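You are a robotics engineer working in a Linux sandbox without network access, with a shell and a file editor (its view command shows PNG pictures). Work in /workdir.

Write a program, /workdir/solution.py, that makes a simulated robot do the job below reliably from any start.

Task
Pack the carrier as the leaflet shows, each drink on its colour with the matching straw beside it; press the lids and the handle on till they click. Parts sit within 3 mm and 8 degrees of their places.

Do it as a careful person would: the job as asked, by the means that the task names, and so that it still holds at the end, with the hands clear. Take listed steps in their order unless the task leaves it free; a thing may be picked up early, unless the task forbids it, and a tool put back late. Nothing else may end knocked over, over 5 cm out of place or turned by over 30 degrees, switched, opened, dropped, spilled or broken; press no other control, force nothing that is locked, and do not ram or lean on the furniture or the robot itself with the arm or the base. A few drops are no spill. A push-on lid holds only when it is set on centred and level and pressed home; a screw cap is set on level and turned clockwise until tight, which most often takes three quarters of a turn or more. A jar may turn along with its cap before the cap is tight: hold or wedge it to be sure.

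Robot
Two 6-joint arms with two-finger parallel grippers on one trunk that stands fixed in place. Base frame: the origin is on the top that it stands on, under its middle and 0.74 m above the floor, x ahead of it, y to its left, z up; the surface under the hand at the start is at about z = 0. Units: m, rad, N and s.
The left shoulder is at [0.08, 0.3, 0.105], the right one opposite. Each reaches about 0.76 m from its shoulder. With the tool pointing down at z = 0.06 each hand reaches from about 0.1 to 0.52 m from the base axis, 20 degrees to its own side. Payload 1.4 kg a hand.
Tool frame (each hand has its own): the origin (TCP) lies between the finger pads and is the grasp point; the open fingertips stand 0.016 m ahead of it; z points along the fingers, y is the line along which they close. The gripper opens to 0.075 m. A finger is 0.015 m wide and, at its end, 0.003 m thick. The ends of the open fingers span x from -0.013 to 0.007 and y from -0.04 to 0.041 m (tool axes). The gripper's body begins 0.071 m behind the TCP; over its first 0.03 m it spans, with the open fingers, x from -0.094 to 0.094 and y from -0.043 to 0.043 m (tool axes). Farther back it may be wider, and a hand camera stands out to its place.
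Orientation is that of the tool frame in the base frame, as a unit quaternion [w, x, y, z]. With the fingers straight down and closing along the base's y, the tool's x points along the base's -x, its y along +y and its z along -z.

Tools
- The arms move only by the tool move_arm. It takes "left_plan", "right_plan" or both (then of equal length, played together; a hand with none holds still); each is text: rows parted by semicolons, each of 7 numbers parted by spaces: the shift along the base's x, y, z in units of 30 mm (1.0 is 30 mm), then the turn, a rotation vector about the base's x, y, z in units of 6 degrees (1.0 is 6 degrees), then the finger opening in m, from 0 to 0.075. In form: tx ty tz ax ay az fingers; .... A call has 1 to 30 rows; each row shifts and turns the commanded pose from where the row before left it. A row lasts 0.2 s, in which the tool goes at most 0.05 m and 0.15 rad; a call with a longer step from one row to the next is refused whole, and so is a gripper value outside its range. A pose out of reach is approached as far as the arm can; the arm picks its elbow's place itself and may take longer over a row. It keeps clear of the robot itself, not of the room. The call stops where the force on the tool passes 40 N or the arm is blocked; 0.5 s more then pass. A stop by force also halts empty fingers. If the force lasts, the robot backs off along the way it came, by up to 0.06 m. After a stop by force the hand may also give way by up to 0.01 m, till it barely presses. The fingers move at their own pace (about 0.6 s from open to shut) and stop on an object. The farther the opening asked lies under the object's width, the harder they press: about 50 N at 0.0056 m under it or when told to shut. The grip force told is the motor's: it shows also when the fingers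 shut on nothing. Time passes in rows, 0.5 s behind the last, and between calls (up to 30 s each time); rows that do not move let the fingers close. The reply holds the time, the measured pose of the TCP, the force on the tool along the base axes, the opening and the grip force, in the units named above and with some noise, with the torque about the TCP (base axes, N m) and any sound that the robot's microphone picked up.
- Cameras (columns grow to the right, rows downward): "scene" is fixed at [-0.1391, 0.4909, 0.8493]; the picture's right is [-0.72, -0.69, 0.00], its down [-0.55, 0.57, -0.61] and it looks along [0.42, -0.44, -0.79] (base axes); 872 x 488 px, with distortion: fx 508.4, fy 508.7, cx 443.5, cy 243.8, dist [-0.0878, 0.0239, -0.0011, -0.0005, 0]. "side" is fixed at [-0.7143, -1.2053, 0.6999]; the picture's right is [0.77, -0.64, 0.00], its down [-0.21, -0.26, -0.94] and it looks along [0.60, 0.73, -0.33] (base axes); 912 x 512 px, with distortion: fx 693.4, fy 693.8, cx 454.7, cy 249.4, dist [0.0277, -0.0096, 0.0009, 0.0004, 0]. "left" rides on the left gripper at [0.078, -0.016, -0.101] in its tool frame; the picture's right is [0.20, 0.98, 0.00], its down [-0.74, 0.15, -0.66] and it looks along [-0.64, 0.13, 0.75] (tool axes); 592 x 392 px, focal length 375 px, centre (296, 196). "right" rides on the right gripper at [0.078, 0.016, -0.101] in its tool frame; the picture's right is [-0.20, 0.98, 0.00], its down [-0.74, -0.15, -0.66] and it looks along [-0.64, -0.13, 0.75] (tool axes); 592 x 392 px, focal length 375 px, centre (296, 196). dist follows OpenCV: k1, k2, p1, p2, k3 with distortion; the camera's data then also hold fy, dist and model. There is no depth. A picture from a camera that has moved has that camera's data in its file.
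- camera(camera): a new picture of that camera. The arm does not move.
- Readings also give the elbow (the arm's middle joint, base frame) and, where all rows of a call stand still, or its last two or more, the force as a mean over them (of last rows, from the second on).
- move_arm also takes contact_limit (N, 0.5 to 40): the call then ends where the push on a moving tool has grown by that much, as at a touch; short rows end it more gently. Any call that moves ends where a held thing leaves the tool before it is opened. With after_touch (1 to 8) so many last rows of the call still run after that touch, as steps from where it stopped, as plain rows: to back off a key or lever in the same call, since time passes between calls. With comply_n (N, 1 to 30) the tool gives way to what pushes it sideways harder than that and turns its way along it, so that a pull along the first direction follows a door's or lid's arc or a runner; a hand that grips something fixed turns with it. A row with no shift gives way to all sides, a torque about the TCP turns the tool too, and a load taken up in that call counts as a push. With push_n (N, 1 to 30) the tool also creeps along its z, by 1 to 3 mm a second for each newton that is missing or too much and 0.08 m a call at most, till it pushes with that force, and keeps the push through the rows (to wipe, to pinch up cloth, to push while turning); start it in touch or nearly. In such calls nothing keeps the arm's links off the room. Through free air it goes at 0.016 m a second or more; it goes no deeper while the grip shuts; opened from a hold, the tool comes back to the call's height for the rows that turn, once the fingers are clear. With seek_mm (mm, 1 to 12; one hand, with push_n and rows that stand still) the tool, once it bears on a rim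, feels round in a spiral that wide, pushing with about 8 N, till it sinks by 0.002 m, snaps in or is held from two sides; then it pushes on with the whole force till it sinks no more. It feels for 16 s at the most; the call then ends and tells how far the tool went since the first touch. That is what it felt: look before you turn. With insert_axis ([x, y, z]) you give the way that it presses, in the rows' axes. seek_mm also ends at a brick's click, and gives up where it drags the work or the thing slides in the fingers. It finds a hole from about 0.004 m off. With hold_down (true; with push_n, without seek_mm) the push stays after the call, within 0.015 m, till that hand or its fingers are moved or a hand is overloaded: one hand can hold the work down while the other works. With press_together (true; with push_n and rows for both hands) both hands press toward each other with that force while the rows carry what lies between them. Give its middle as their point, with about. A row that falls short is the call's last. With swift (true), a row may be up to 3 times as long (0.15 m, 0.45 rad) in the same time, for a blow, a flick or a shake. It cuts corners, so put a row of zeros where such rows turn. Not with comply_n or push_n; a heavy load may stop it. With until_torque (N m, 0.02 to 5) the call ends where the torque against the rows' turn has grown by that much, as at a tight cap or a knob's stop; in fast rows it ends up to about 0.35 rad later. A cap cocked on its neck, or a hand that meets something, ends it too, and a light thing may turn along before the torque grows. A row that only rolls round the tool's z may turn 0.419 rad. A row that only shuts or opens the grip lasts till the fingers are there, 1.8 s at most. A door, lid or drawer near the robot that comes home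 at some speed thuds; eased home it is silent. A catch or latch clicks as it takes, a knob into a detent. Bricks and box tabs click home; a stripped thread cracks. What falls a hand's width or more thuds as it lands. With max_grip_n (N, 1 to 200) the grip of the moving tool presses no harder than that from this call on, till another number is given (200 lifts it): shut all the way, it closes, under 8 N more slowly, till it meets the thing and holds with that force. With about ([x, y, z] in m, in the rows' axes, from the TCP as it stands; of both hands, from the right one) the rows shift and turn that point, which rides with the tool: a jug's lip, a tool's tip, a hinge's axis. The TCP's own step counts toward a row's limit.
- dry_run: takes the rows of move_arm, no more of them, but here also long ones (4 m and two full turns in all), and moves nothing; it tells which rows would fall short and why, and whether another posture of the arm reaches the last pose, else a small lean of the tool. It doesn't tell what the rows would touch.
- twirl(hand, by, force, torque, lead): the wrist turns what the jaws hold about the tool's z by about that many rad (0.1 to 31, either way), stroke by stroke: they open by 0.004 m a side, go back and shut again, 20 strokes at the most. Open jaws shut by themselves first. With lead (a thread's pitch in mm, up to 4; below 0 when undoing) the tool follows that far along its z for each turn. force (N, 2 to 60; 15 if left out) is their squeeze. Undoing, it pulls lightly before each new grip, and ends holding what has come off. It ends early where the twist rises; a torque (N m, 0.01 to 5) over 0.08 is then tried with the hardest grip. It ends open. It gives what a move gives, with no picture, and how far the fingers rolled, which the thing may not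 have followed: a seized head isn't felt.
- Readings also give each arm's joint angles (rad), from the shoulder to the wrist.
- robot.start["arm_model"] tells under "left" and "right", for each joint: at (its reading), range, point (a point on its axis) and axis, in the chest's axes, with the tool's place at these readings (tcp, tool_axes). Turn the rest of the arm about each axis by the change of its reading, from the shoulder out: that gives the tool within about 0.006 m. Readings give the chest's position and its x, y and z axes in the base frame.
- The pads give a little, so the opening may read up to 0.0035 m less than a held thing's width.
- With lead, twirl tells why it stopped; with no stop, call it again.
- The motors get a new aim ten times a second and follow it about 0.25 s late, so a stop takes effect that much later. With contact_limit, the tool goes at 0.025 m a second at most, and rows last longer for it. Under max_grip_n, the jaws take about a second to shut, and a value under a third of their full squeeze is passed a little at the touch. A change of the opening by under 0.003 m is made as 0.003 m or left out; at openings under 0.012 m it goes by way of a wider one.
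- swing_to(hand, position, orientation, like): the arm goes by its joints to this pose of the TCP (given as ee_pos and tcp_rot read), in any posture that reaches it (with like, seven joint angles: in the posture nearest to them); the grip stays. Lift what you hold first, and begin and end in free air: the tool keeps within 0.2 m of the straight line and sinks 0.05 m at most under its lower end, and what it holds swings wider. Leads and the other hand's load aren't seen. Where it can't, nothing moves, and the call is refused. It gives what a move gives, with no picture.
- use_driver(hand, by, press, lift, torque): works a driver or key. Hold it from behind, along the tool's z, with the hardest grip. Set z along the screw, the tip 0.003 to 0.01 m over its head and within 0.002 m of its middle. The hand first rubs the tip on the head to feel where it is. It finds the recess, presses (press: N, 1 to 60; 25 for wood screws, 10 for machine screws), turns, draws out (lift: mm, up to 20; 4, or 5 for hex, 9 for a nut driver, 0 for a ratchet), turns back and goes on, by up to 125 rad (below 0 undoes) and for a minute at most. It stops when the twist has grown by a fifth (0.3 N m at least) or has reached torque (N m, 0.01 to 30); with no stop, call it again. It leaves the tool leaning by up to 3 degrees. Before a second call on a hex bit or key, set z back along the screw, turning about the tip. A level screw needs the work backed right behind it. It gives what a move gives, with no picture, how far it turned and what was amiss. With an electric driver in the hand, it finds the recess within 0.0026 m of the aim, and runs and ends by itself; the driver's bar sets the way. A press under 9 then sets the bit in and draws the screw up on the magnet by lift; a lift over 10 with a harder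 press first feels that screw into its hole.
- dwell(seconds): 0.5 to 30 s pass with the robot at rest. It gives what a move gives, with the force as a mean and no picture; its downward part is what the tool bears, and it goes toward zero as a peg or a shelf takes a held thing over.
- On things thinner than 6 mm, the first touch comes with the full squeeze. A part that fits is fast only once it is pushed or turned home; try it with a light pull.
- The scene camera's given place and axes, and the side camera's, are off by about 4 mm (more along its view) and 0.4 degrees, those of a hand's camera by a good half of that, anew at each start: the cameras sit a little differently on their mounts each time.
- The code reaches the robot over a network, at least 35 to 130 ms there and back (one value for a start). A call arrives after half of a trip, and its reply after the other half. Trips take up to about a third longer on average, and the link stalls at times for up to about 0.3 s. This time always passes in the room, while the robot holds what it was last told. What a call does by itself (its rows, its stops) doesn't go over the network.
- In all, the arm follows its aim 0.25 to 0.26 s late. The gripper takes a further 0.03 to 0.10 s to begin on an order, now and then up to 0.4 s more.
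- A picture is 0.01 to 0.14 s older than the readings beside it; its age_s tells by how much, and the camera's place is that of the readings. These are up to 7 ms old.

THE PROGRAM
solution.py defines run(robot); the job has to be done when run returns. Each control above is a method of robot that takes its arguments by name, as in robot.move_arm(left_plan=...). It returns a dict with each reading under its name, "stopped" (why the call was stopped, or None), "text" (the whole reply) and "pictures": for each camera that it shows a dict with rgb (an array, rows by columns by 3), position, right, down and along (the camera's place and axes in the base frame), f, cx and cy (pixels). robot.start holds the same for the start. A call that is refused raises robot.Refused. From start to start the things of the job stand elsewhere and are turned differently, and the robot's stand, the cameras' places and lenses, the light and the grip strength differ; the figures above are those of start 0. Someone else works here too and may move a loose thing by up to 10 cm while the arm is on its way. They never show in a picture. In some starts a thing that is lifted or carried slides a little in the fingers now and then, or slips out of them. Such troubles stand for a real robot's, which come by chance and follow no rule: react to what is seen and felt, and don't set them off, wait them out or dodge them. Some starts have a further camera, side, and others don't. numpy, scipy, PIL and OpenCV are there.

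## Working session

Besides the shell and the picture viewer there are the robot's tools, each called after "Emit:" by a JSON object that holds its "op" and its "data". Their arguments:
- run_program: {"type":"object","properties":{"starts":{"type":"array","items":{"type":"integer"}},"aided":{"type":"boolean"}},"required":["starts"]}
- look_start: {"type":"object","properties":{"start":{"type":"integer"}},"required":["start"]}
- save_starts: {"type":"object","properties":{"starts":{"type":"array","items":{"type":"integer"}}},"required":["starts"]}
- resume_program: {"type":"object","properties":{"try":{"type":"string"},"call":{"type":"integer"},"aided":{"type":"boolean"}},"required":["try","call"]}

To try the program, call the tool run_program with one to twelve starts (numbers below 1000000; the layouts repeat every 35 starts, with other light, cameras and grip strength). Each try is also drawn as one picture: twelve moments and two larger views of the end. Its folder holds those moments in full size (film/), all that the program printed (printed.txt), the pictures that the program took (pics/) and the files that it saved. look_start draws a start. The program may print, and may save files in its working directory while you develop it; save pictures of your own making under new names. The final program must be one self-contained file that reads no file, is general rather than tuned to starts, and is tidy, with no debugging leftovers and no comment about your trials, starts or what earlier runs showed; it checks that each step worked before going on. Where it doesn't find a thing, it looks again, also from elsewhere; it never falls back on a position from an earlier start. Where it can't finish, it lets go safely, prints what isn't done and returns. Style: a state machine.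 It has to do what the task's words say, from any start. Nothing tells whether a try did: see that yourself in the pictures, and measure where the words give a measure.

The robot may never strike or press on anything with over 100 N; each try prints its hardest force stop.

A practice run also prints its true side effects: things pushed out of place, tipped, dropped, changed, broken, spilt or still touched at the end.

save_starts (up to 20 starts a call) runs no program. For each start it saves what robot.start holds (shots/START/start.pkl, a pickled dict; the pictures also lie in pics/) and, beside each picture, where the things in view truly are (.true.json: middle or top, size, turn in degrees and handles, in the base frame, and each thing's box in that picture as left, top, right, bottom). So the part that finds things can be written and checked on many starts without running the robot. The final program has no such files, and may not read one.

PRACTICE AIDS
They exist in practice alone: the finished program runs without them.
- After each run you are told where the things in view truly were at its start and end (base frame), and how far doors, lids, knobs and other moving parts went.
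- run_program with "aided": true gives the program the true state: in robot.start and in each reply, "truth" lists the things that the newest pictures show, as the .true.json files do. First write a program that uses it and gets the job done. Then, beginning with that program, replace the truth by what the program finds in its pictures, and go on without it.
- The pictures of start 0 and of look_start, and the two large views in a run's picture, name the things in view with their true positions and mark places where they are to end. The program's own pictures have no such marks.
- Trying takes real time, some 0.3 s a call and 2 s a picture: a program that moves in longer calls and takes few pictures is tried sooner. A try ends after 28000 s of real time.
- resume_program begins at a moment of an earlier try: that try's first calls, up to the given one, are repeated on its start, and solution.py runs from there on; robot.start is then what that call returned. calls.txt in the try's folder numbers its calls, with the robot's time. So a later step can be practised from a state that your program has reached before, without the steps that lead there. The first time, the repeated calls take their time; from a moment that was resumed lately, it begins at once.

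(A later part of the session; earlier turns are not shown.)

```bash
cd /workdir; ls; wc -l src/*.py; cat dev.py mk.py tplan.py
```

```text
an1.py
an10.py
an11.py
an2.py
an3.py
an4.py
an5.py
an6.py
an7.py
an8.py
an9.py
ba.py
ba2.py
dev.py
e1.py
e2.py
e3.py
e4.py
e5.py
explib.py
f1.pkl
f2.pkl
fitfinger.py
fitshape.py
g.npy
kin.py
mk.py
mont.py
o1.txt
o2.txt
pics
reach.py
runs
shots
solution.py
src
start0
t1.py
tags.py
tplan.py
view
vis0.py
  201 src/p1_geometry.py
   98 src/p2_parts.py
  271 src/p3_vision.py
  103 src/p4_arm.py
  272 src/p5_belief.py
  227 src/p6_plan.py
 1172 total
import glob,pickle,json,os
def source(upto=99):
    return ''.join(open(f).read() for f in sorted(glob.glob('/workdir/src/p[0-9]_*.py')) if int(os.path.basename(f)[1])<=upto)
import sys
from dev import source
open('/workdir/solution.py','w').write(source(int(sys.argv[1]))+''.join(open(f).read() for f in sys.argv[2:]))
from dev import *
exec(source(6));import time,sys
np.set_printoptions(precision=2,suppress=True,linewidth=200)
class R: Refused=Exception
def setup(n):
    r=R();r.start=pickle.load(open(f'shots/{n}/start.pkl','rb'));arms=[Arm(r,h) for h in('left','right')]
    TH=json.load(open(f'shots/{n}/pics/000_scene.true.json'))['things'];things=[];k=iter(['pink','green','yellow','blue']);k2=iter(['pink','green','yellow','blue']);W=[]
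    for t in TH:
        nm=t['name'];c=''
        if 'jelly' in nm:c=next(k);K=drink(c)
        elif 'straw' in nm:c=next(k2);K=straw(c)
        else:K={'cup carrier':CARRIER,'drink lid':LID,'tall ice pack':PACK,'syrup bottle':BOTTLE,'carrier handle':HANDLE}[nm]
        things.append(Thing((c+' '+K.name).strip(),K));W.append(pose(t['centre'][:2]+[t['foot_top_z'][0]],[0,0,t['yaw']*DEG]))
    b=Belief(arms,things);b.state[:]=0
    for t,w in zip(things,W): b.put(t,None,w,np.zeros((6,6)));t.in_stand=bool(t.kind.stand)
    return b
if __name__=='__main__':
  for n in map(int,sys.argv[1:]):
    b=setup(n);C=b.where(b.carrier);o='%d '%n;t0=time.time();wells=iter(WELLS.values())
    for name in('drink','lid','bottle','ice pack','straw','handle'):
        o+=' |'+name[:3]
        for t in[t for t in b.things if t.kind.name==name]:
            c=t.name.split()[0];xy=WELLS[c] if name=='drink' else next(wells) if name=='lid' else SOCKETS[c] if name=='straw' else(107,0) if name=='bottle' else(0,0)
            seat=C@pose(np.array([*xy,FLOOR+(79 if name=='lid' else 0)])*MM);P=plans(b,t,seat)
            if P: p=P[0];o+=' %s%.0f/%.1f'%(p.arm.side[0],np.degrees(np.arctan2(-p.hold[2,0],-p.hold[2,2])),p.cost)+('@%s%s'%(p.grip.point[1],'xyz'[p.grip.axis.argmax()]) if name=='handle' else '@%d'%p.grip.point[2] if name in('straw','bottle') else '')
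            else:o+=' NONE'
            b.put(t,None,seat,np.zeros((6,6)));t.in_stand=False
    print(o,'%.0fs'%(time.time()-t0),flush=True)
```

```bash
cd /workdir; cat src/p1_geometry.py src/p2_parts.py
```

```text
"""Pack the drinks carrier as its leaflet shows.

The hand cameras' pictures are matched against outlines of the known parts. One Kalman filter turns
the matches into the poses of all parts and a calibration of both arms. Grips and routes are planned
against that belief, and a state machine takes the parts in the leaflet's order, checking each step.
Lengths are in metres and angles in radians, except where a table says millimetres or degrees.
"""
import itertools
from dataclasses import dataclass, field

import cv2
import numpy as np
from scipy.ndimage import gaussian_filter1d, maximum_filter1d
from scipy.sparse.csgraph import dijkstra
from scipy.spatial import ConvexHull
from scipy.spatial.transform import Rotation

MM = 0.001
DEG = np.pi / 180
X_AXIS, Y_AXIS, UP = np.eye(3)
RANDOM = np.random.default_rng(0)
norm = np.linalg.norm
inverse = np.linalg.inv


# ---------------------------------------------------------------- poses and solids

def pose(place=(0, 0, 0), turn=(0, 0, 0)):
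    """4x4 poses from places and rotation vectors."""
    place, turn = np.broadcast_arrays(np.asarray(place, float), np.asarray(turn, float))
    result = np.zeros(place.shape[:-1] + (4, 4))
    result[..., :3, :3] = Rotation.from_rotvec(np.array(turn).reshape(-1, 3)).as_matrix().reshape(place.shape + (3,))
    result[..., :3, 3] = place
    result[..., 3, 3] = 1
    return result


def frame(x, y, z, place):
    """4x4 poses from three axes and a place."""
    result = np.zeros(np.shape(place)[:-1] + (4, 4))
    result[..., :3, :] = np.stack(np.broadcast_arrays(x, y, z, place), -1)
    result[..., 3, 3] = 1
    return result


def about(axis, angles):
    return pose(turn=np.multiply.outer(angles, axis))


def step(twist):
    return pose(twist[..., :3], twist[..., 3:])


def twist_of(change):
    return np.r_[change[:3, 3], Rotation.from_matrix(change[:3, :3]).as_rotvec()]


def apply(where, points):
    return points @ np.swapaxes(where[..., :3, :3], -1, -2) + where[..., None, :3, 3]


def adjoint(where):
    """Carries a twist (shift, turn) from the frame `where` into its parent frame."""
    axes = where[:3, :3]
    return np.block([[axes, np.cross(where[:3, 3], axes.T).T], [np.zeros((3, 3)), axes]])


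def unit(vectors):
    return vectors / np.maximum(norm(vectors, axis=-1, keepdims=True), 1e-12)


def spread(shift_mm, turn_deg):
    """Covariance of a twist."""
    return np.diag(np.r_[np.broadcast_to(shift_mm, 3) * MM, np.broadcast_to(turn_deg, 3) * DEG] ** 2)


def thinned(points, spacing):
    """Indices of one point from each cell of a grid."""
    return np.sort(np.unique(np.floor(points / spacing).astype(int), axis=0, return_index=True)[1])


class Solid:
    """A convex body: its corners, bounding planes and points spread over its skin."""

    def __init__(self, corners_mm, colour=None):
        self.colour = colour
        self.corners = np.asarray(corners_mm, float) * MM
        hull = ConvexHull(self.corners)
        faces = self.corners[hull.simplices]
        areas = norm(np.cross(faces[:, 1] - faces[:, 0], faces[:, 2] - faces[:, 0]), axis=1)
        bevels = unit(np.array([n for n in itertools.product((0, -1, 1), repeat=3) if any(n)], float))
        normals = []
        for normal in np.vstack([hull.equations[np.argsort(-areas)[:100], :3], bevels]):
            if not normals or (np.array(normals) @ normal).max() < 0.975:
                normals.append(normal)
        self.normals = np.array(normals)
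        self.offsets = (self.corners @ self.normals.T).max(0)
        self.middle = (self.corners.min(0) + self.corners.max(0)) / 2
        self.radius = norm(self.corners - self.middle, axis=1).max()
        count = int(areas.sum() / (4 * MM) ** 2)
        shares = RANDOM.dirichlet([0.5] * 3, count)[..., None]
        skin = np.vstack([self.corners, (faces[RANDOM.choice(len(faces), count, p=areas / areas.sum())] * shares).sum(1)])
        self.skin = skin[thinned(skin - self.middle, 9 * MM)]

    def gap(self, points):
        """How far the points lie outside (never more than their true distance)."""
        return (points @ self.normals.T - self.offsets).max(-1)

    def crossed(self, start, ends, grow=0.0, reach=1.0):
        """Whether the lines from start to the ends, scaled by reach, pass through the body."""
        outside = self.normals @ start - self.offsets - grow
        rate = (ends - start) @ self.normals.T
        at = -outside / np.where(np.abs(rate) < 1e-12, 1e-12, rate)
        return np.where(rate < 0, at, 0).max(1) < np.where(rate >= 0, at, reach).min(1).clip(None, reach)


def lathe(profile, colour=None, at=(0, 0)):
    """A round solid from (radius, height) pairs in mm."""
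    angles = np.arange(48) * 2 * np.pi / 48
    return Solid([(at[0] + r * np.cos(a), at[1] + r * np.sin(a), z) for r, z in profile for a in angles], colour)


def block(low, high, rounding=0.0, colour=None):
    """A box between two corners in mm, its edges rounded by one radius or one for each axis."""
    low, high = np.array(low, float) + rounding, np.array(high, float) - rounding
    octant = np.unique(unit(np.array([n for n in itertools.product((0, 1, 2), repeat=3) if any(n)], float)), axis=0)
    corners = [np.where(side, high + octant * rounding, low - octant * rounding) for side in itertools.product((0, 1), repeat=3)]
    return Solid(np.unique(np.vstack(corners).round(3), axis=0), colour)


def loop(middle, half, rounding):
    """Points and outward normals, about 3 mm apart, round a level rounded rectangle given in mm."""
    angles = np.arange(64) * 2 * np.pi / 64 + np.pi / 64
    ways = np.c_[np.cos(angles), np.sin(angles)]
    corners = np.sign(ways) * (np.array(half, float) - rounding) + ways * rounding
    corners = np.vstack([corners, corners[:1]])
    run = np.r_[0, norm(np.diff(corners, axis=0), axis=1).cumsum()]
    at = np.linspace(0, run[-1], int(run[-1] / 3), endpoint=False)
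    here, ahead, behind = (np.stack([np.interp(at + d, run, c, period=run[-1]) for c in corners.T], 1) for d in (0, 0.5, -0.5))
    return (np.c_[here, 0 * at] + middle) * MM, unit(np.cross(np.c_[ahead - behind, 0 * at], UP))


# ---------------------------------------------------------------- the arms' build

UPPER_ARM, FOREARM, FOREARM_RISE, WRIST, HAND, CRANK, SHOULDER_OUT = 0.264, 0.245, 0.06, 0.074, 0.1663, 0.044, 0.02
JOINTS = [0, 1, 3, 4, 5, 6]
JOINT_ZERO = np.array([0, 0, 0, 0, np.pi / 2, 0])
JOINT_SIGN = {"left": np.array([-1, 1, 1, 1, 1, -1]), "right": np.array([1, 1, 1, 1, -1, 1])}


def forward(q):
    """Tool poses over the arm's base, and the joints' axes and places, for joint angles of any batch shape."""
    sin, cos = np.sin(q)[..., None], np.cos(q)[..., None]
    out = cos[..., 0, :] * X_AXIS + sin[..., 0, :] * Y_AXIS
    side = np.cross(UP, out)

    def pitched(angle):
        return np.sin(angle)[..., None] * out + np.cos(angle)[..., None] * UP

    _, upper, fore, wrist = np.moveaxis(np.cumsum(q[..., :4] * [0, 1, 1, 1], -1), -1, 0)
    shoulder = SHOULDER_OUT * out
    elbow = shoulder + UPPER_ARM * pitched(upper)
    bend = elbow + FOREARM * pitched(fore) + FOREARM_RISE * pitched(fore - np.pi / 2)
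    swivel = bend + WRIST * pitched(wrist)
    under = pitched(wrist + np.pi / 2)
    z = cos[..., 4, :] * pitched(wrist) + sin[..., 4, :] * side
    x = cos[..., 5, :] * under + sin[..., 5, :] * np.cross(z, under)
    axes = np.stack([UP + 0 * out, side, side, side, -under, z], -2)
    places = np.stack([0 * out, shoulder, elbow, bend, swivel, swivel], -2)
    return frame(x, np.cross(z, x), z, swivel + HAND * z + CRANK * x), axes, places


def backward(tool):
    """Joint angles for tool poses over the arm's base; NaN where out of reach."""
    x, z = tool[..., :3, 0], tool[..., :3, 2]
    swivel = tool[..., :3, 3] - HAND * z - CRANK * x
    heading = np.arctan2(swivel[..., 1], swivel[..., 0])
    out = np.stack([np.cos(heading), np.sin(heading), 0 * heading], -1)
    wrist = np.pi / 2 + np.arctan2(-z[..., 2], (z * out).sum(-1))
    ahead = (swivel * out).sum(-1) - SHOULDER_OUT - WRIST * np.sin(wrist)
    above = swivel[..., 2] - WRIST * np.cos(wrist)
    span = np.hypot(FOREARM, FOREARM_RISE)
    folded = (ahead ** 2 + above ** 2 - UPPER_ARM ** 2 - span ** 2) / (2 * UPPER_ARM * span)
    fold = np.arccos(np.where(np.abs(folded) < 0.98, folded, np.nan))
    upper = np.arctan2(ahead, above) - np.arctan2(span * np.sin(fold), UPPER_ARM + span * np.cos(fold))
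    elbow = fold + np.arctan2(FOREARM_RISE, FOREARM)
    under = np.cos(wrist)[..., None] * out - np.sin(wrist)[..., None] * UP
    swing = np.arcsin(np.clip((z * np.cross(UP, out)).sum(-1), -1, 1))
    roll = np.arctan2((x * np.cross(z, under)).sum(-1), (x * under).sum(-1))
    return np.stack([heading, upper, elbow, wrist - upper - elbow, swing, roll], -1)


def weight_torque(q):
    """Rough torque of the arm's own weight on each joint, by which the links sag."""
    tool, axes, places = forward(q)
    loads = [(1, 1.2, places[..., 1:3, :].mean(-2)), (2, 1.0, places[..., 2:4, :].mean(-2)), (3, 0.4, places[..., 4, :]),
             (4, 0.4, places[..., 5, :]), (5, 0.7, (tool @ [0.05, 0, -0.1, 1])[..., :3])]
    return sum((np.arange(6) <= joint) * mass * 9.81 * (np.cross(UP, at[..., None, :] - places) * axes).sum(-1)
               for joint, mass, at in loads)


# ---------------------------------------------------------------- the hand and the parts (mm)

OPEN = 0.075
CAMERA_PLACE, CAMERA_ALONG = np.array([0.078, -0.0162, -0.101]), unit(np.array([-0.6427, 0.1332, 0.7544]))
FINGER_CUTS = [(14.9, 6.4, -4.2, 0, 2.8), (2.2, 7.5, -15.9, 0, 2.9), (-12.7, 6.9, -29.2, 0.8, 7.4), (-55.1, 6.8, -66.2, 3.2, 25.2),
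               (-71, 7.5, -66, 3.2, 24.8)]


def camera_mount(side):
    mirror = [1, 1 if side == "left" else -1, 1]
    along = CAMERA_ALONG * mirror
    right = unit(np.cross(UP, along)) * -1
    return frame(right, np.cross(along, right), along, CAMERA_PLACE * mirror)


def finger(sign, cuts=FINGER_CUTS):
    """Blade and root of one finger, from cuts (z, x near, x far, y inner, y outer)."""
    return [Solid([(x, sign * y, z) for z, *xs, inner, outer in part for x in xs for y in (inner, outer)], "grey")
            for part in (cuts[:3], cuts[2:])]


def palm(side):
    y = -16 if side == "left" else 16
    return [block((-94, -45, -103), (8, 45, -70)), lathe([(33, -100), (33, -185)], at=(-44, 0)),
            block((0, y - 10, -112), (70, y + 10, -92)), block((62, y - 15, -117), (94, y + 15, -85))]


FINGERS = {sign: finger(sign) for sign in (-1, 1)}
PALMS = {side: palm(side) for side in JOINT_SIGN}

COLOURS = {"green": (1, 1), "blue": (1, -1), "yellow": (-1, -1), "pink": (-1, 1)}
FLOOR, TRAY = 7.7, 3.0
WELLS = {colour: (61 * x, 43 * y) for colour, (x, y) in COLOURS.items()}
SOCKETS = {colour: (111 * x, 66 * y) for colour, (x, y) in COLOURS.items()}
RIMS = ([((*at, 26.7), (26.7, 26.7), 26.7) for at in WELLS.values()] + [((*at, 43), (9.1, 9.1), 9.1) for at in SOCKETS.values()]
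        + [((107, 0, 22.6), (17.1, 17.1), 17.1), ((0, 0, 24.7), (14.1, 38.1), 5.5)] + [((0, y, 22.8), (9.95, 8.9), 5.2) for y in (-68, 68)])


def ring(middle, half, rounding):
    x, y, z = middle
    points = loop((x, y, 0), np.add(half, 1), rounding + 1)[0] / MM
    return Solid(np.vstack([points, points + z * UP]))


@dataclass(eq=False)
class Grip:
    """A place to hold a part (mm), the axis that the fingers close along, the width there, and how much it is disliked."""
    point: tuple
    axis: np.ndarray
    width: float
    cost: float = 0.0


@dataclass(eq=False)
class Kind:
    """A sort of part. Its frame has the origin under its middle and z up; the first solid is the one searched for."""
    name: str
    solids: list
    grips: list = field(default_factory=list)
    round: bool = True
    squeeze: float = 25.0                        # N
    max_tilt: float = 25 * DEG                   # while carried
    depth: float = 0.0                           # how far it goes down into its seat
    press: float = 0.0                           # N to press it home, if it clicks
    stand: list = field(default_factory=list)    # the sleeves it is handed out in
    rims: dict = field(default_factory=dict)     # level edges that are no part of its silhouette
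    marks: dict = field(default_factory=dict)    # points of another colour


def lit_face(radius, height):
    return {"lit face": loop((0, 0, height), (radius, radius), radius)}


def drink(colour):
    return Kind("drink", [lathe([(22, 1.8), (26.2, 81.4)], colour), lathe([(20, 80), (23, 85)])], [Grip((0, 0, 72), Y_AXIS, 53)],
                squeeze=15, max_tilt=10 * DEG, depth=19 * MM, rims=lit_face(26.2, 81.4))


def straw(colour):
    return Kind("straw", [lathe([(6, 0), (6, 150)], colour)], [Grip((0, 0, z), Y_AXIS, 12, (z - 70) / 100) for z in (70, 85, 100, 115, 135)],
                squeeze=15, max_tilt=50 * DEG, depth=35.3 * MM, stand=[lathe([(9.5, 0), (9.5, 31)])])


LID = Kind("lid", [lathe([(29.6, 7.7), (29.6, 8.3)], "white"), lathe([(20, 8), (17.7, 22.3)], "white"), lathe([(29, 0), (28, 7)])],
           [Grip((0, 0, z), Y_AXIS, 39, (z - 25) / 10) for z in (25.5, 28)], depth=6 * MM, press=32, rims=lit_face(17.7, 22.3))
BOTTLE = Kind("bottle", [lathe([(14, 0), (14, 51), (10.5, 59)], "brown"), lathe([(9, 59), (9, 72)], "white")],
              [Grip((0, 0, 53), Y_AXIS, 28), Grip((0, 0, 76), Y_AXIS, 18, 1.0)], depth=15 * MM)
PACK = Kind("ice pack", [block((-11.2, -35.3, 0), (11.2, 35.3, 70), 5.5, "blue")], [Grip((0, 0, z), X_AXIS, 22, (z - 58) / 20) for z in (58, 68)],
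            round=False, depth=17 * MM)
HANDLE = Kind("handle", [block((-9.2, -75, 125), (9.2, 75, 142.5), 5.3, "orange")]
              + [block((-7, y - 6, 0), (7, y + 6, 132), (2, 2, 0), "orange") for y in (-68, 68)],
              [Grip((0, y, 134), X_AXIS, 18, (y / 35) ** 2) for y in (0, -25, 25, -50, 50)] + [Grip((0, y, 134), UP, 17, 1 + (y / 35) ** 2) for y in (0, -30, 30)],
              round=False, squeeze=200, max_tilt=60 * DEG, depth=15 * MM, press=34, stand=[block((-11, y - 10, 0), (11, y + 10, 13)) for y in (-68, 68)])
CARRIER = Kind("carrier", [block((-131, -86, 0), (131, 86, 18.2), (13, 13, 0), "teal")] + [ring(*rim) for rim in RIMS], round=False,
               rims={"rim": [np.vstack(column) for column in zip(*(loop(*rim) for rim in RIMS))]},
               marks={colour: loop((*at, FLOOR), (8, 8), 8)[0] for colour, at in WELLS.items()})
```

```bash
cd /workdir; cat src/p3_vision.py src/p4_arm.py
```

```text
# ---------------------------------------------------------------- matching outlines in a picture

# hue range in degrees, least saturation, least brightness relative to the picture's greys
SHADES = {"teal": (165, 200, 0.22, 0.15), "green": (90, 155, 0.22, 0.25), "blue": (198, 235, 0.25, 0.3),
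          "pink": (295, 342, 0.17, 0.62), "yellow": (33, 66, 0.25, 0.5), "orange": (20, 46, 0.33, 0.4), "brown": (8, 36, 0.5, 0.2)}
PROFILE_STEP = 0.5


def ramp(value, edge, width):
    return np.clip((value - edge) / width + 0.5, 0, 1)


class View:
    """A hand camera's picture with its colour cast taken out."""

    def __init__(self, picture):
        rgb = np.asarray(picture["rgb"], np.float32)
        self.focal = picture["f"]
        self.centre = np.array([picture["cx"], picture["cy"]]) - 0.5
        self.size = np.array(rgb.shape[1::-1])
        pixels = cv2.blur(rgb, (5, 5))[::4, ::4].reshape(-1, 3) + 1
        tint = pixels / pixels.mean(1, keepdims=True)
        cast = np.ones(3, np.float32)
        for tolerance in (0.25, 0.12, 0.08):
            greys = (np.abs(tint / cast - 1).max(1) < tolerance) & (pixels.max(1) < 245)
            if greys.sum() > 200:
                cast = np.median(tint[greys], axis=0)
        self.rgb = rgb / cast
        self.level = np.clip(np.percentile(pixels[greys].mean(1), 75) if greys.any() else 140, 90, 170)
        self.hue, self.saturation, value = cv2.split(cv2.cvtColor(cv2.GaussianBlur(self.rgb, (0, 0), 0.8) / 255, cv2.COLOR_RGB2HSV))
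        self.brightness = value * 255 / self.level
        self.masks = {}

    def mask(self, colour):
        """How well each pixel fits a colour, from 0 to 1."""
        if colour not in self.masks:
            if colour == "grey":
                fit = 1 - ramp(self.saturation, 0.3, 0.1)
            elif colour == "white":
                fit = (1 - ramp(self.saturation, 0.19, 0.08)) * ramp(self.brightness, 1.05, 0.25)
            else:
                low, high, saturation, brightness = SHADES[colour]
                fit = (ramp(self.hue, low, 8) * (1 - ramp(self.hue, high, 8)) * ramp(self.saturation, saturation, 0.1)
                       * ramp(self.brightness, brightness, 0.2))
            self.masks[colour] = fit.astype(np.float32)
        return self.masks[colour]

    def project(self, points):
        return points[..., :2] / np.maximum(points[..., 2:], 0.005) * self.focal + self.centre

    def shows(self, points, border=3):
        pixels = self.project(points)
        return (points[..., 2] > 0.03) & ((pixels > border) & (pixels < self.size - 1 - border)).all(-1)

    @staticmethod
    def sample(image, pixels):
        pixels = pixels.astype(np.float32)
        return cv2.remap(image, pixels[..., 0], pixels[..., 1], cv2.INTER_LINEAR, borderMode=cv2.BORDER_REPLICATE)


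def hidden(points, bodies, grow=1.5 * MM, reach=1.0, eye=np.zeros(3)):
    """Which points the bodies, given as (solid, pose), hide from the eye."""
    result = np.zeros(len(points), bool)
    ways = unit(points - eye)
    for solid, where in bodies:
        middle = where[:3, :3] @ solid.middle + where[:3, 3] - eye
        near = ~result & (middle @ middle - (ways @ middle).clip(0) ** 2 < (solid.radius + abs(grow)) ** 2)
        if near.any():
            axes, origin = where[:3, :3], where[:3, 3]
            result[near] = solid.crossed((eye - origin) @ axes, (points[near] - origin) @ axes, grow, reach)
    return result


def silhouette(view, solid, where):
    """Points about 4 pixels apart on a solid's outline, and the outward normals in the picture."""
    corners = apply(where, solid.corners)
    if corners[:, 2].min() < 0.01:
        return np.zeros((0, 3)), np.zeros((0, 2))
    pixels = view.project(corners)
    order = cv2.convexHull(pixels.astype(np.float32), returnPoints=False)[:, 0]
    order = np.r_[order, order[0]]
    sides = np.diff(pixels[order], axis=0)
    run = np.r_[0, norm(sides, axis=1).cumsum()]
    at = np.arange(2, run[-1], 4.0)
    depths = 1 / np.interp(at, run, 1 / corners[order, 2])
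    rays = np.stack([np.interp(at, run, c) for c in (corners[order] / corners[order, 2:]).T], 1)
    return rays * depths[:, None], unit(sides)[np.searchsorted(run, at) - 1] @ [[0, -1], [1, 0]]


@dataclass
class Outline:
    """A part's visible edge points in the camera's frame, each with the colour inside it, or "rim" or "lit face"."""
    points: np.ndarray
    normals: np.ndarray
    colours: np.ndarray


def outline(view, solids, rims, where, others):
    parts = []
    for solid in solids:
        if solid.colour:
            points, normals = silhouette(view, solid, where)
            alike = [(s, where) for s in solids if s is not solid and s.colour == solid.colour]
            unlike = [(s, where) for s in solids if s.colour != solid.colour]
            keep = ~hidden(points, alike, 0.5 * MM, 10.0) & ~hidden(points, unlike, 0.0)
            parts.append((points[keep], normals[keep], np.full(keep.sum(), solid.colour)))
    for look, (points, outward) in rims.items():
        along = view.project(apply(where, points + np.cross(outward, UP) * 0.1 * MM))
        points = apply(where, points)
        keep = ~hidden(points, [(s, where) for s in solids], -0.8 * MM) & (points @ where[:3, 2] < -0.2 * norm(points, axis=1))
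        parts.append((points[keep], (unit(along - view.project(points)) @ [[0, -1], [1, 0]])[keep], np.full(keep.sum(), look)))
    points, normals, colours = (np.concatenate(column) for column in zip(*parts))
    keep = view.shows(points)
    keep[keep] = ~hidden(points[keep], others)
    return Outline(points[keep], normals[keep], colours[keep])


def edge_profiles(view, edge, reach):
    """For each edge point, how much the picture looks like that edge at each offset along its normal."""
    offsets = np.arange(-reach - 6, reach + 6.1, PROFILE_STEP)
    line = view.project(edge.points)[:, None] + offsets[:, None] * edge.normals[:, None]
    across = edge.normals[:, None] @ [[0, 1], [-1, 0]]
    rgb = sum(view.sample(view.rgb, line + shift * across) for shift in (-1.3, 0, 1.3)) / 3
    slope = norm(gaussian_filter1d(rgb, 1.4, axis=1, order=1), axis=2) / PROFILE_STEP / view.level
    result = np.zeros_like(slope)
    for colour in np.unique(edge.colours):
        rows = edge.colours == colour
        if colour == "rim":
            crest = (-gaussian_filter1d(np.log(rgb[rows].mean(2) + 15), 2, axis=1, order=2)).clip(0)
            result[rows] = crest / (crest + 0.015) * maximum_filter1d(view.sample(view.mask("teal"), line[rows]), 15, axis=1)
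        elif colour == "lit face":
            fall = (-gaussian_filter1d(rgb[rows].mean(2), 1.4, axis=1, order=1)).clip(0) / PROFILE_STEP / view.level
            result[rows] = fall / (fall + 0.05) * ramp(np.roll(rgb[rows].max(2), 4, 1) / view.level, 1.15, 0.3)
        else:
            fit = view.sample(view.mask(colour), line[rows])
            inside, outside = np.roll(maximum_filter1d(fit, 7, axis=1), 7, 1), np.roll(fit, -6, 1)
            weight = inside * (1 - (0 if colour == "grey" else 0.75) * outside)
            result[rows] = slope[rows] / (slope[rows] + 0.12) * gaussian_filter1d(maximum_filter1d(weight, 7, axis=1), 1, axis=1)
    result[~((line > 1) & (line < view.size - 2)).all(-1)] = 0
    return result[:, 12:-12]


def edge_rates(view, edge, where):
    """How many pixels each edge point moves along its normal for a twist of the part in its own frame."""
    points, normals = edge.points, edge.normals
    shift = np.c_[normals, -(normals * points[:, :2]).sum(1) / points[:, 2]] * view.focal / points[:, 2:]
    return np.c_[shift @ where[:3, :3], np.cross(points - where[:3, 3], shift) @ where[:3, :3]]


def peaks(profiles, expected, window):
    """Offset and strength of the best edge near each expected offset."""
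    reach = (profiles.shape[1] - 1) / 2 * PROFILE_STEP
    offsets = np.arange(profiles.shape[1]) * PROFILE_STEP - reach
    middle = profiles[:, 1:-1]
    tops = middle * (middle >= profiles[:, :-2]) * (middle > profiles[:, 2:])
    score = tops * np.exp(-0.5 * ((offsets[1:-1] - expected[:, None]) / window) ** 2)
    rows, best = np.arange(len(profiles)), score.argmax(1) + 1
    before, top, after = (profiles[rows, best + k] for k in (-1, 0, 1))
    shift = (0.5 * (before - after) / np.minimum(before - 2 * top + after, -1e-6)).clip(-0.5, 0.5)
    return offsets[best] + shift * PROFILE_STEP, tops[rows, best - 1]


def best_guess(profiles, rates, start):
    """Annealed random search for the deviation, in standard deviations, that puts most points on edges."""
    rows = np.arange(0, len(rates), len(rates) // 200 + 1)
    middle = profiles[:, 1:-1]
    tops = (middle * (middle >= profiles[:, :-2]) * (middle > profiles[:, 2:]))[rows]
    typical = norm(rates[rows], axis=1).mean()
    guesses = start[None] * 0
    for scale in (1.2, 0.5, 0.25, 0.12, 0.06):
        guesses = np.vstack([guesses, guesses[RANDOM.integers(len(guesses), size=900)] + scale * RANDOM.normal(size=(900, 6))])
        blur = max(0.8, 0.15 * scale * typical) / PROFILE_STEP
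        table = gaussian_filter1d(maximum_filter1d(tops, int(blur) * 2 + 1, axis=1), blur, axis=1)
        columns = np.rint((guesses - start) @ rates[rows].T / PROFILE_STEP + (tops.shape[1] - 1) / 2).astype(int)
        hits = table[np.arange(len(rows)), columns.clip(0, tops.shape[1] - 1)] * ((columns >= 0) & (columns < tops.shape[1]))
        score = hits.mean(1) * min(len(rates), 80) - 0.5 * (guesses ** 2).sum(1)
        guesses = guesses[np.argsort(-score)[:25]]
    return guesses[0]


@dataclass
class Match:
    """A part's pose in the camera's frame, and what the edges alone say about a twist from that pose."""
    where: np.ndarray
    information: np.ndarray
    pull: np.ndarray
    count: int
    support: float


def match(view, solids, rims, expected, covariance, others):
    """Fits a part's outline to the picture, starting from its expected pose. None if too little shows."""
    values, vectors = np.linalg.eigh(covariance)
    root = vectors * np.sqrt(values.clip(0))
    deviation = np.zeros(6)
    for stage in range(4):
        where = expected @ step(root @ deviation)
        edge = outline(view, solids, rims, where, others)
        if len(edge.points) < 20:
            return None
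        rates = edge_rates(view, edge, where)
        scaled = rates @ root
        unsure = np.percentile(norm(scaled, axis=1), 80)
        reach = int(np.clip((3 * unsure + 3, unsure + 3, 4, 4)[stage], 4, 60))
        profiles = edge_profiles(view, edge, reach)
        start = deviation
        if stage == 0 and unsure > 1:
            deviation = best_guess(profiles, scaled, start)
        design = np.c_[scaled, 0.35 * (edge.colours != "rim")]
        estimate = np.r_[deviation, 0]
        for window in ((5, 3), (4, 2.5), (2, 1.5), (1.5, 1.2))[stage]:
            offsets, strengths = peaks(profiles, design @ estimate - scaled @ start, window)
            for _ in range(3):
                misses = offsets - design @ estimate + scaled @ start
                weights = ramp(strengths, 0.3, 0.3) / (1 + (misses / (0.6 * window)) ** 2) ** 2
                weights /= max(0.36, 0.008 * weights.sum())
                normal = design.T @ (design * weights[:, None])
                estimate = np.linalg.solve(normal + np.eye(7), design.T @ (weights * (offsets + scaled @ start)))
        deviation = estimate[:6]
    design = np.c_[rates, design[:, 6]]
    normal, pull = design.T @ (design * weights[:, None]), design.T @ (weights * offsets)
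    blur_share = normal[:6, 6] / (normal[6, 6] + 1)
    return Match(where, normal[:6, :6] - np.outer(blur_share, normal[6, :6]), pull[:6] - blur_share * pull[6],
                 len(offsets), float(np.mean((strengths > 0.3) & (np.abs(misses) < 1.3))))


def colour_score(view, kind, poses, taken):
    """For poses in the camera's frame: how far the part's colours fill its outline, and stop at it."""
    def read(colour, points):
        pixels = view.project(points)
        known = view.shows(points) & (view.sample(taken, pixels) < 0.5)
        return np.where(known, view.sample(view.mask(colour), pixels), 0.25)

    inside, outside = [], []
    for solid in kind.solids:
        if solid.colour:
            skin = solid.skin[RANDOM.permutation(len(solid.skin))[:40]]
            inside.append(read(solid.colour, apply(poses, solid.middle + 0.8 * (skin - solid.middle))).mean(1))
            outward = solid.normals[(skin @ solid.normals.T - solid.offsets).argmax(1)]
            halo = apply(poses, skin + 7 * MM * outward)
            sideways = np.abs((unit(halo) * (outward @ poses[:, :3, :3].swapaxes(1, 2))).sum(-1)) < 0.45
            outside.append((read(solid.colour, halo) * sideways).sum(1) / (sideways.sum(1) + 1))
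    inside += [read(colour, apply(poses, points)).mean(1) for colour, points in kind.marks.items()]
    return np.mean(inside, 0) - 0.6 * outside[0]


def likely_poses(view, camera, kind, rests, taken):
    """The few poses on the table, in one of the resting poses given, that the part's colours suggest."""
    anchor = kind.solids[0]
    rows, columns = np.nonzero((view.mask(anchor.colour) * (1 - taken))[::4, ::4] > 0.5)
    rays = np.c_[(np.c_[columns, rows] * 4 - view.centre) / view.focal, np.ones(len(rows))] @ camera[:3, :3].T
    rays = rays[unit(rays)[:, 2] < -0.15]
    poses = []
    for rest in rests:
        middle = apply(rest, anchor.middle[None])[0]
        places = camera[:3, 3] + rays * (middle[2] - camera[2, 3]) / rays[:, 2:]
        places = places[(places[:, 0] > 0.03) & (places[:, 0] < 0.56) & (np.abs(places[:, 1]) < 0.85)] * [1, 1, 0]
        spins = np.zeros(1) if kind.round and rest[2, 2] ** 2 > 0.9 else np.arange(0, 180 if not kind.marks and rest[2, 2] > 0.9 else 360, 8) * DEG
        places = places[thinned(places, (3 if len(spins) == 1 else 9 if kind.marks else 6) * MM)]
        poses.append((pose(places)[:, None] @ about(UP, spins) @ pose(-middle * [1, 1, 0]) @ rest).reshape(-1, 4, 4))
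    poses = np.concatenate(poses)
    if not len(poses):
        return []
    scores = np.concatenate([colour_score(view, kind, inverse(camera) @ poses[k:k + 5000], taken) for k in range(0, len(poses), 5000)])
    best = []
    while len(best) < 4 and scores.max() > 0.3:
        best.append(poses[scores.argmax()])
        scores[norm(apply(poses, anchor.corners[::16]) - apply(best[-1], anchor.corners[::16]), axis=2).max(1) < 0.025] = 0
    return best


# ---------------------------------------------------------------- driving an arm

STIFFNESS = np.array([80, 80, 80, 10, 10, 10])
FRICTION_LAG = np.array([0.005, 0.016, 0.009, 0.009, 0.010, 0.008])
LEAST_SLIP = np.array([0.003, 0.004, 0.007, 0.005, 0.003, 0.004])
ROW_TIME, ROW_SHIFT, ROW_TURN = 0.2, 0.03, 6 * DEG


class Blocked(Exception):
    """A move was stopped or refused."""


class Arm:
    """One arm, steered in the joint angles that it reads. Friction keeps each joint behind its aim, so the aim
    leads the goal by FRICTION_LAG in the direction of travel, plus a bias that is learnt as the arm moves."""

    def __init__(self, robot, side):
        self.robot, self.side = robot, side
        model = robot.start["arm_model"][side]
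        self.base = np.multiply(model["point"][0], [1, 1, 0]) + robot.start["chest position"]
        self.limits = np.sort((np.array(model["range"])[JOINTS].T - JOINT_ZERO) * JOINT_SIGN[side], axis=0)
        self.mount = camera_mount(side)
        self.bias = np.zeros(6)
        self.jaws, self.heard = OPEN, ""
        self.read(robot.start)
        self.aim = self.q.copy()

    def read(self, reply):
        self.q = (np.array(reply[f"{self.side}_joint angles"])[JOINTS] - JOINT_ZERO) * JOINT_SIGN[self.side]
        tool, axes, places = forward(self.q)
        levers = np.cross(axes, tool[:3, 3] - places).T
        miss = reply[f"{self.side}_ee_pos"] - self.base - tool[:3, 3]
        self.q += levers.T @ np.linalg.solve(levers @ levers.T + 0.01 * np.eye(3), miss)
        self.opening = reply[f"{self.side}_opening"]
        self.force = np.array(reply.get(f"{self.side}_mean force", reply[f"{self.side}_wrist_force"]))

    def shoot(self):
        picture = self.robot.camera(camera=self.side)["pictures"][self.side]
        camera = frame(picture["right"], picture["down"], picture["along"], picture["position"] - self.base)
        q = backward(camera @ inverse(self.mount))
        if np.isfinite(q).all():
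            self.q = q
        return picture

    def send(self, aims, **options):
        """Plays joint aims, one to a row unless that would be too long a step."""
        knots = np.vstack([self.aim, np.clip(aims, self.limits[0] + 0.004, self.limits[1] - 0.004)])
        tools = forward(knots)[0]
        sizes = np.maximum(norm(np.diff(tools[:, :3, 3], axis=0), axis=1) / 0.045, norm(np.diff(tools[:, :3, :3], axis=0), axis=(1, 2)) / 0.19)
        aims = np.vstack([np.linspace(a, b, int(size) + 2)[1:] for a, b, size in zip(knots, knots[1:], sizes)])
        for first in range(0, len(aims), 30):
            batch = aims[first:first + 30]
            tools = forward(np.vstack([self.aim, batch]))[0]
            shifts = np.diff(tools[:, :3, 3], axis=0) / ROW_SHIFT
            turns = Rotation.from_matrix(tools[1:, :3, :3] @ tools[:-1, :3, :3].swapaxes(1, 2)).as_rotvec() / ROW_TURN
            rows = ";".join(" ".join(f"{number:.5f}" for number in (*row, self.jaws)) for row in np.c_[shifts, turns])
            try:
                reply = self.robot.move_arm(**{f"{self.side}_plan": rows}, **options)
            except self.robot.Refused as refusal:
                raise Blocked(f"the {self.side} arm refused a move: {refusal}") from None
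            self.read(reply)
            self.heard += reply["text"]
            self.aim = self.q.copy() if reply["stopped"] else batch[-1]
            if reply["stopped"]:
                raise Blocked(f"the {self.side} arm stopped: {reply['stopped']}")

    def follow(self, path, speed, rest=1):
        """Goes along a path of joint angles, starting and ending gently."""
        knots = np.vstack([self.q, path])
        fine = np.vstack([np.linspace(a, b, 12, endpoint=False) for a, b in zip(knots, knots[1:])] + [knots[-1]])
        tools = forward(fine)[0]
        lengths = np.max([norm(np.diff(tools[:, :3, 3], axis=0), axis=1), 0.2 * norm(np.diff(tools[:, :3, :3], axis=0), axis=(1, 2)),
                          0.25 * np.abs(np.diff(fine, axis=0)).max(1)], axis=0)
        run = np.r_[0, (lengths + 1e-9).cumsum()]
        count = int(run[-1] / (speed * ROW_TIME)) + 1
        pace = np.convolve(np.ones(count), [1, 1, 1] if count > 2 else [1])
        goals = np.stack([np.interp(pace.cumsum() / pace.sum() * run[-1], run, joint) for joint in fine.T], 1)
        aims, last, lead = [], self.q, self.aim - self.q
        for goal in goals:
            moving = np.abs(goal - last) > 0.002
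            lead = np.where(moving, self.bias + FRICTION_LAG * np.sign(goal - last), lead)
            last = np.where(moving, goal, last)
            aims.append(last + lead)
        self.send(np.array(aims + aims[-1:] * rest))

    def creep(self, change):
        """Turns the joints with a non-zero change by about that much, and learns from how far they went."""
        goal, way = self.q + change, np.sign(change)
        aim = goal + self.bias + FRICTION_LAG * way
        aim = np.where((aim - self.aim) * way > LEAST_SLIP, aim, self.aim + LEAST_SLIP * way)
        self.send(aim[None])
        slipped = (self.q - goal + change) * way > 0.002
        self.bias += 0.3 * slipped * (aim - self.q - FRICTION_LAG * way - self.bias).clip(-0.012, 0.012)

    def relax(self):
        """Takes the strain off the joints where they are."""
        self.send(np.linspace(self.aim, self.q + self.bias, int(np.abs(self.aim - self.q).max() / 0.02) + 2)[1:])

    def set_jaws(self, opening, force=200):
        self.jaws = float(np.clip(opening, 0, OPEN))
        self.send(self.aim[None], max_grip_n=force)
```

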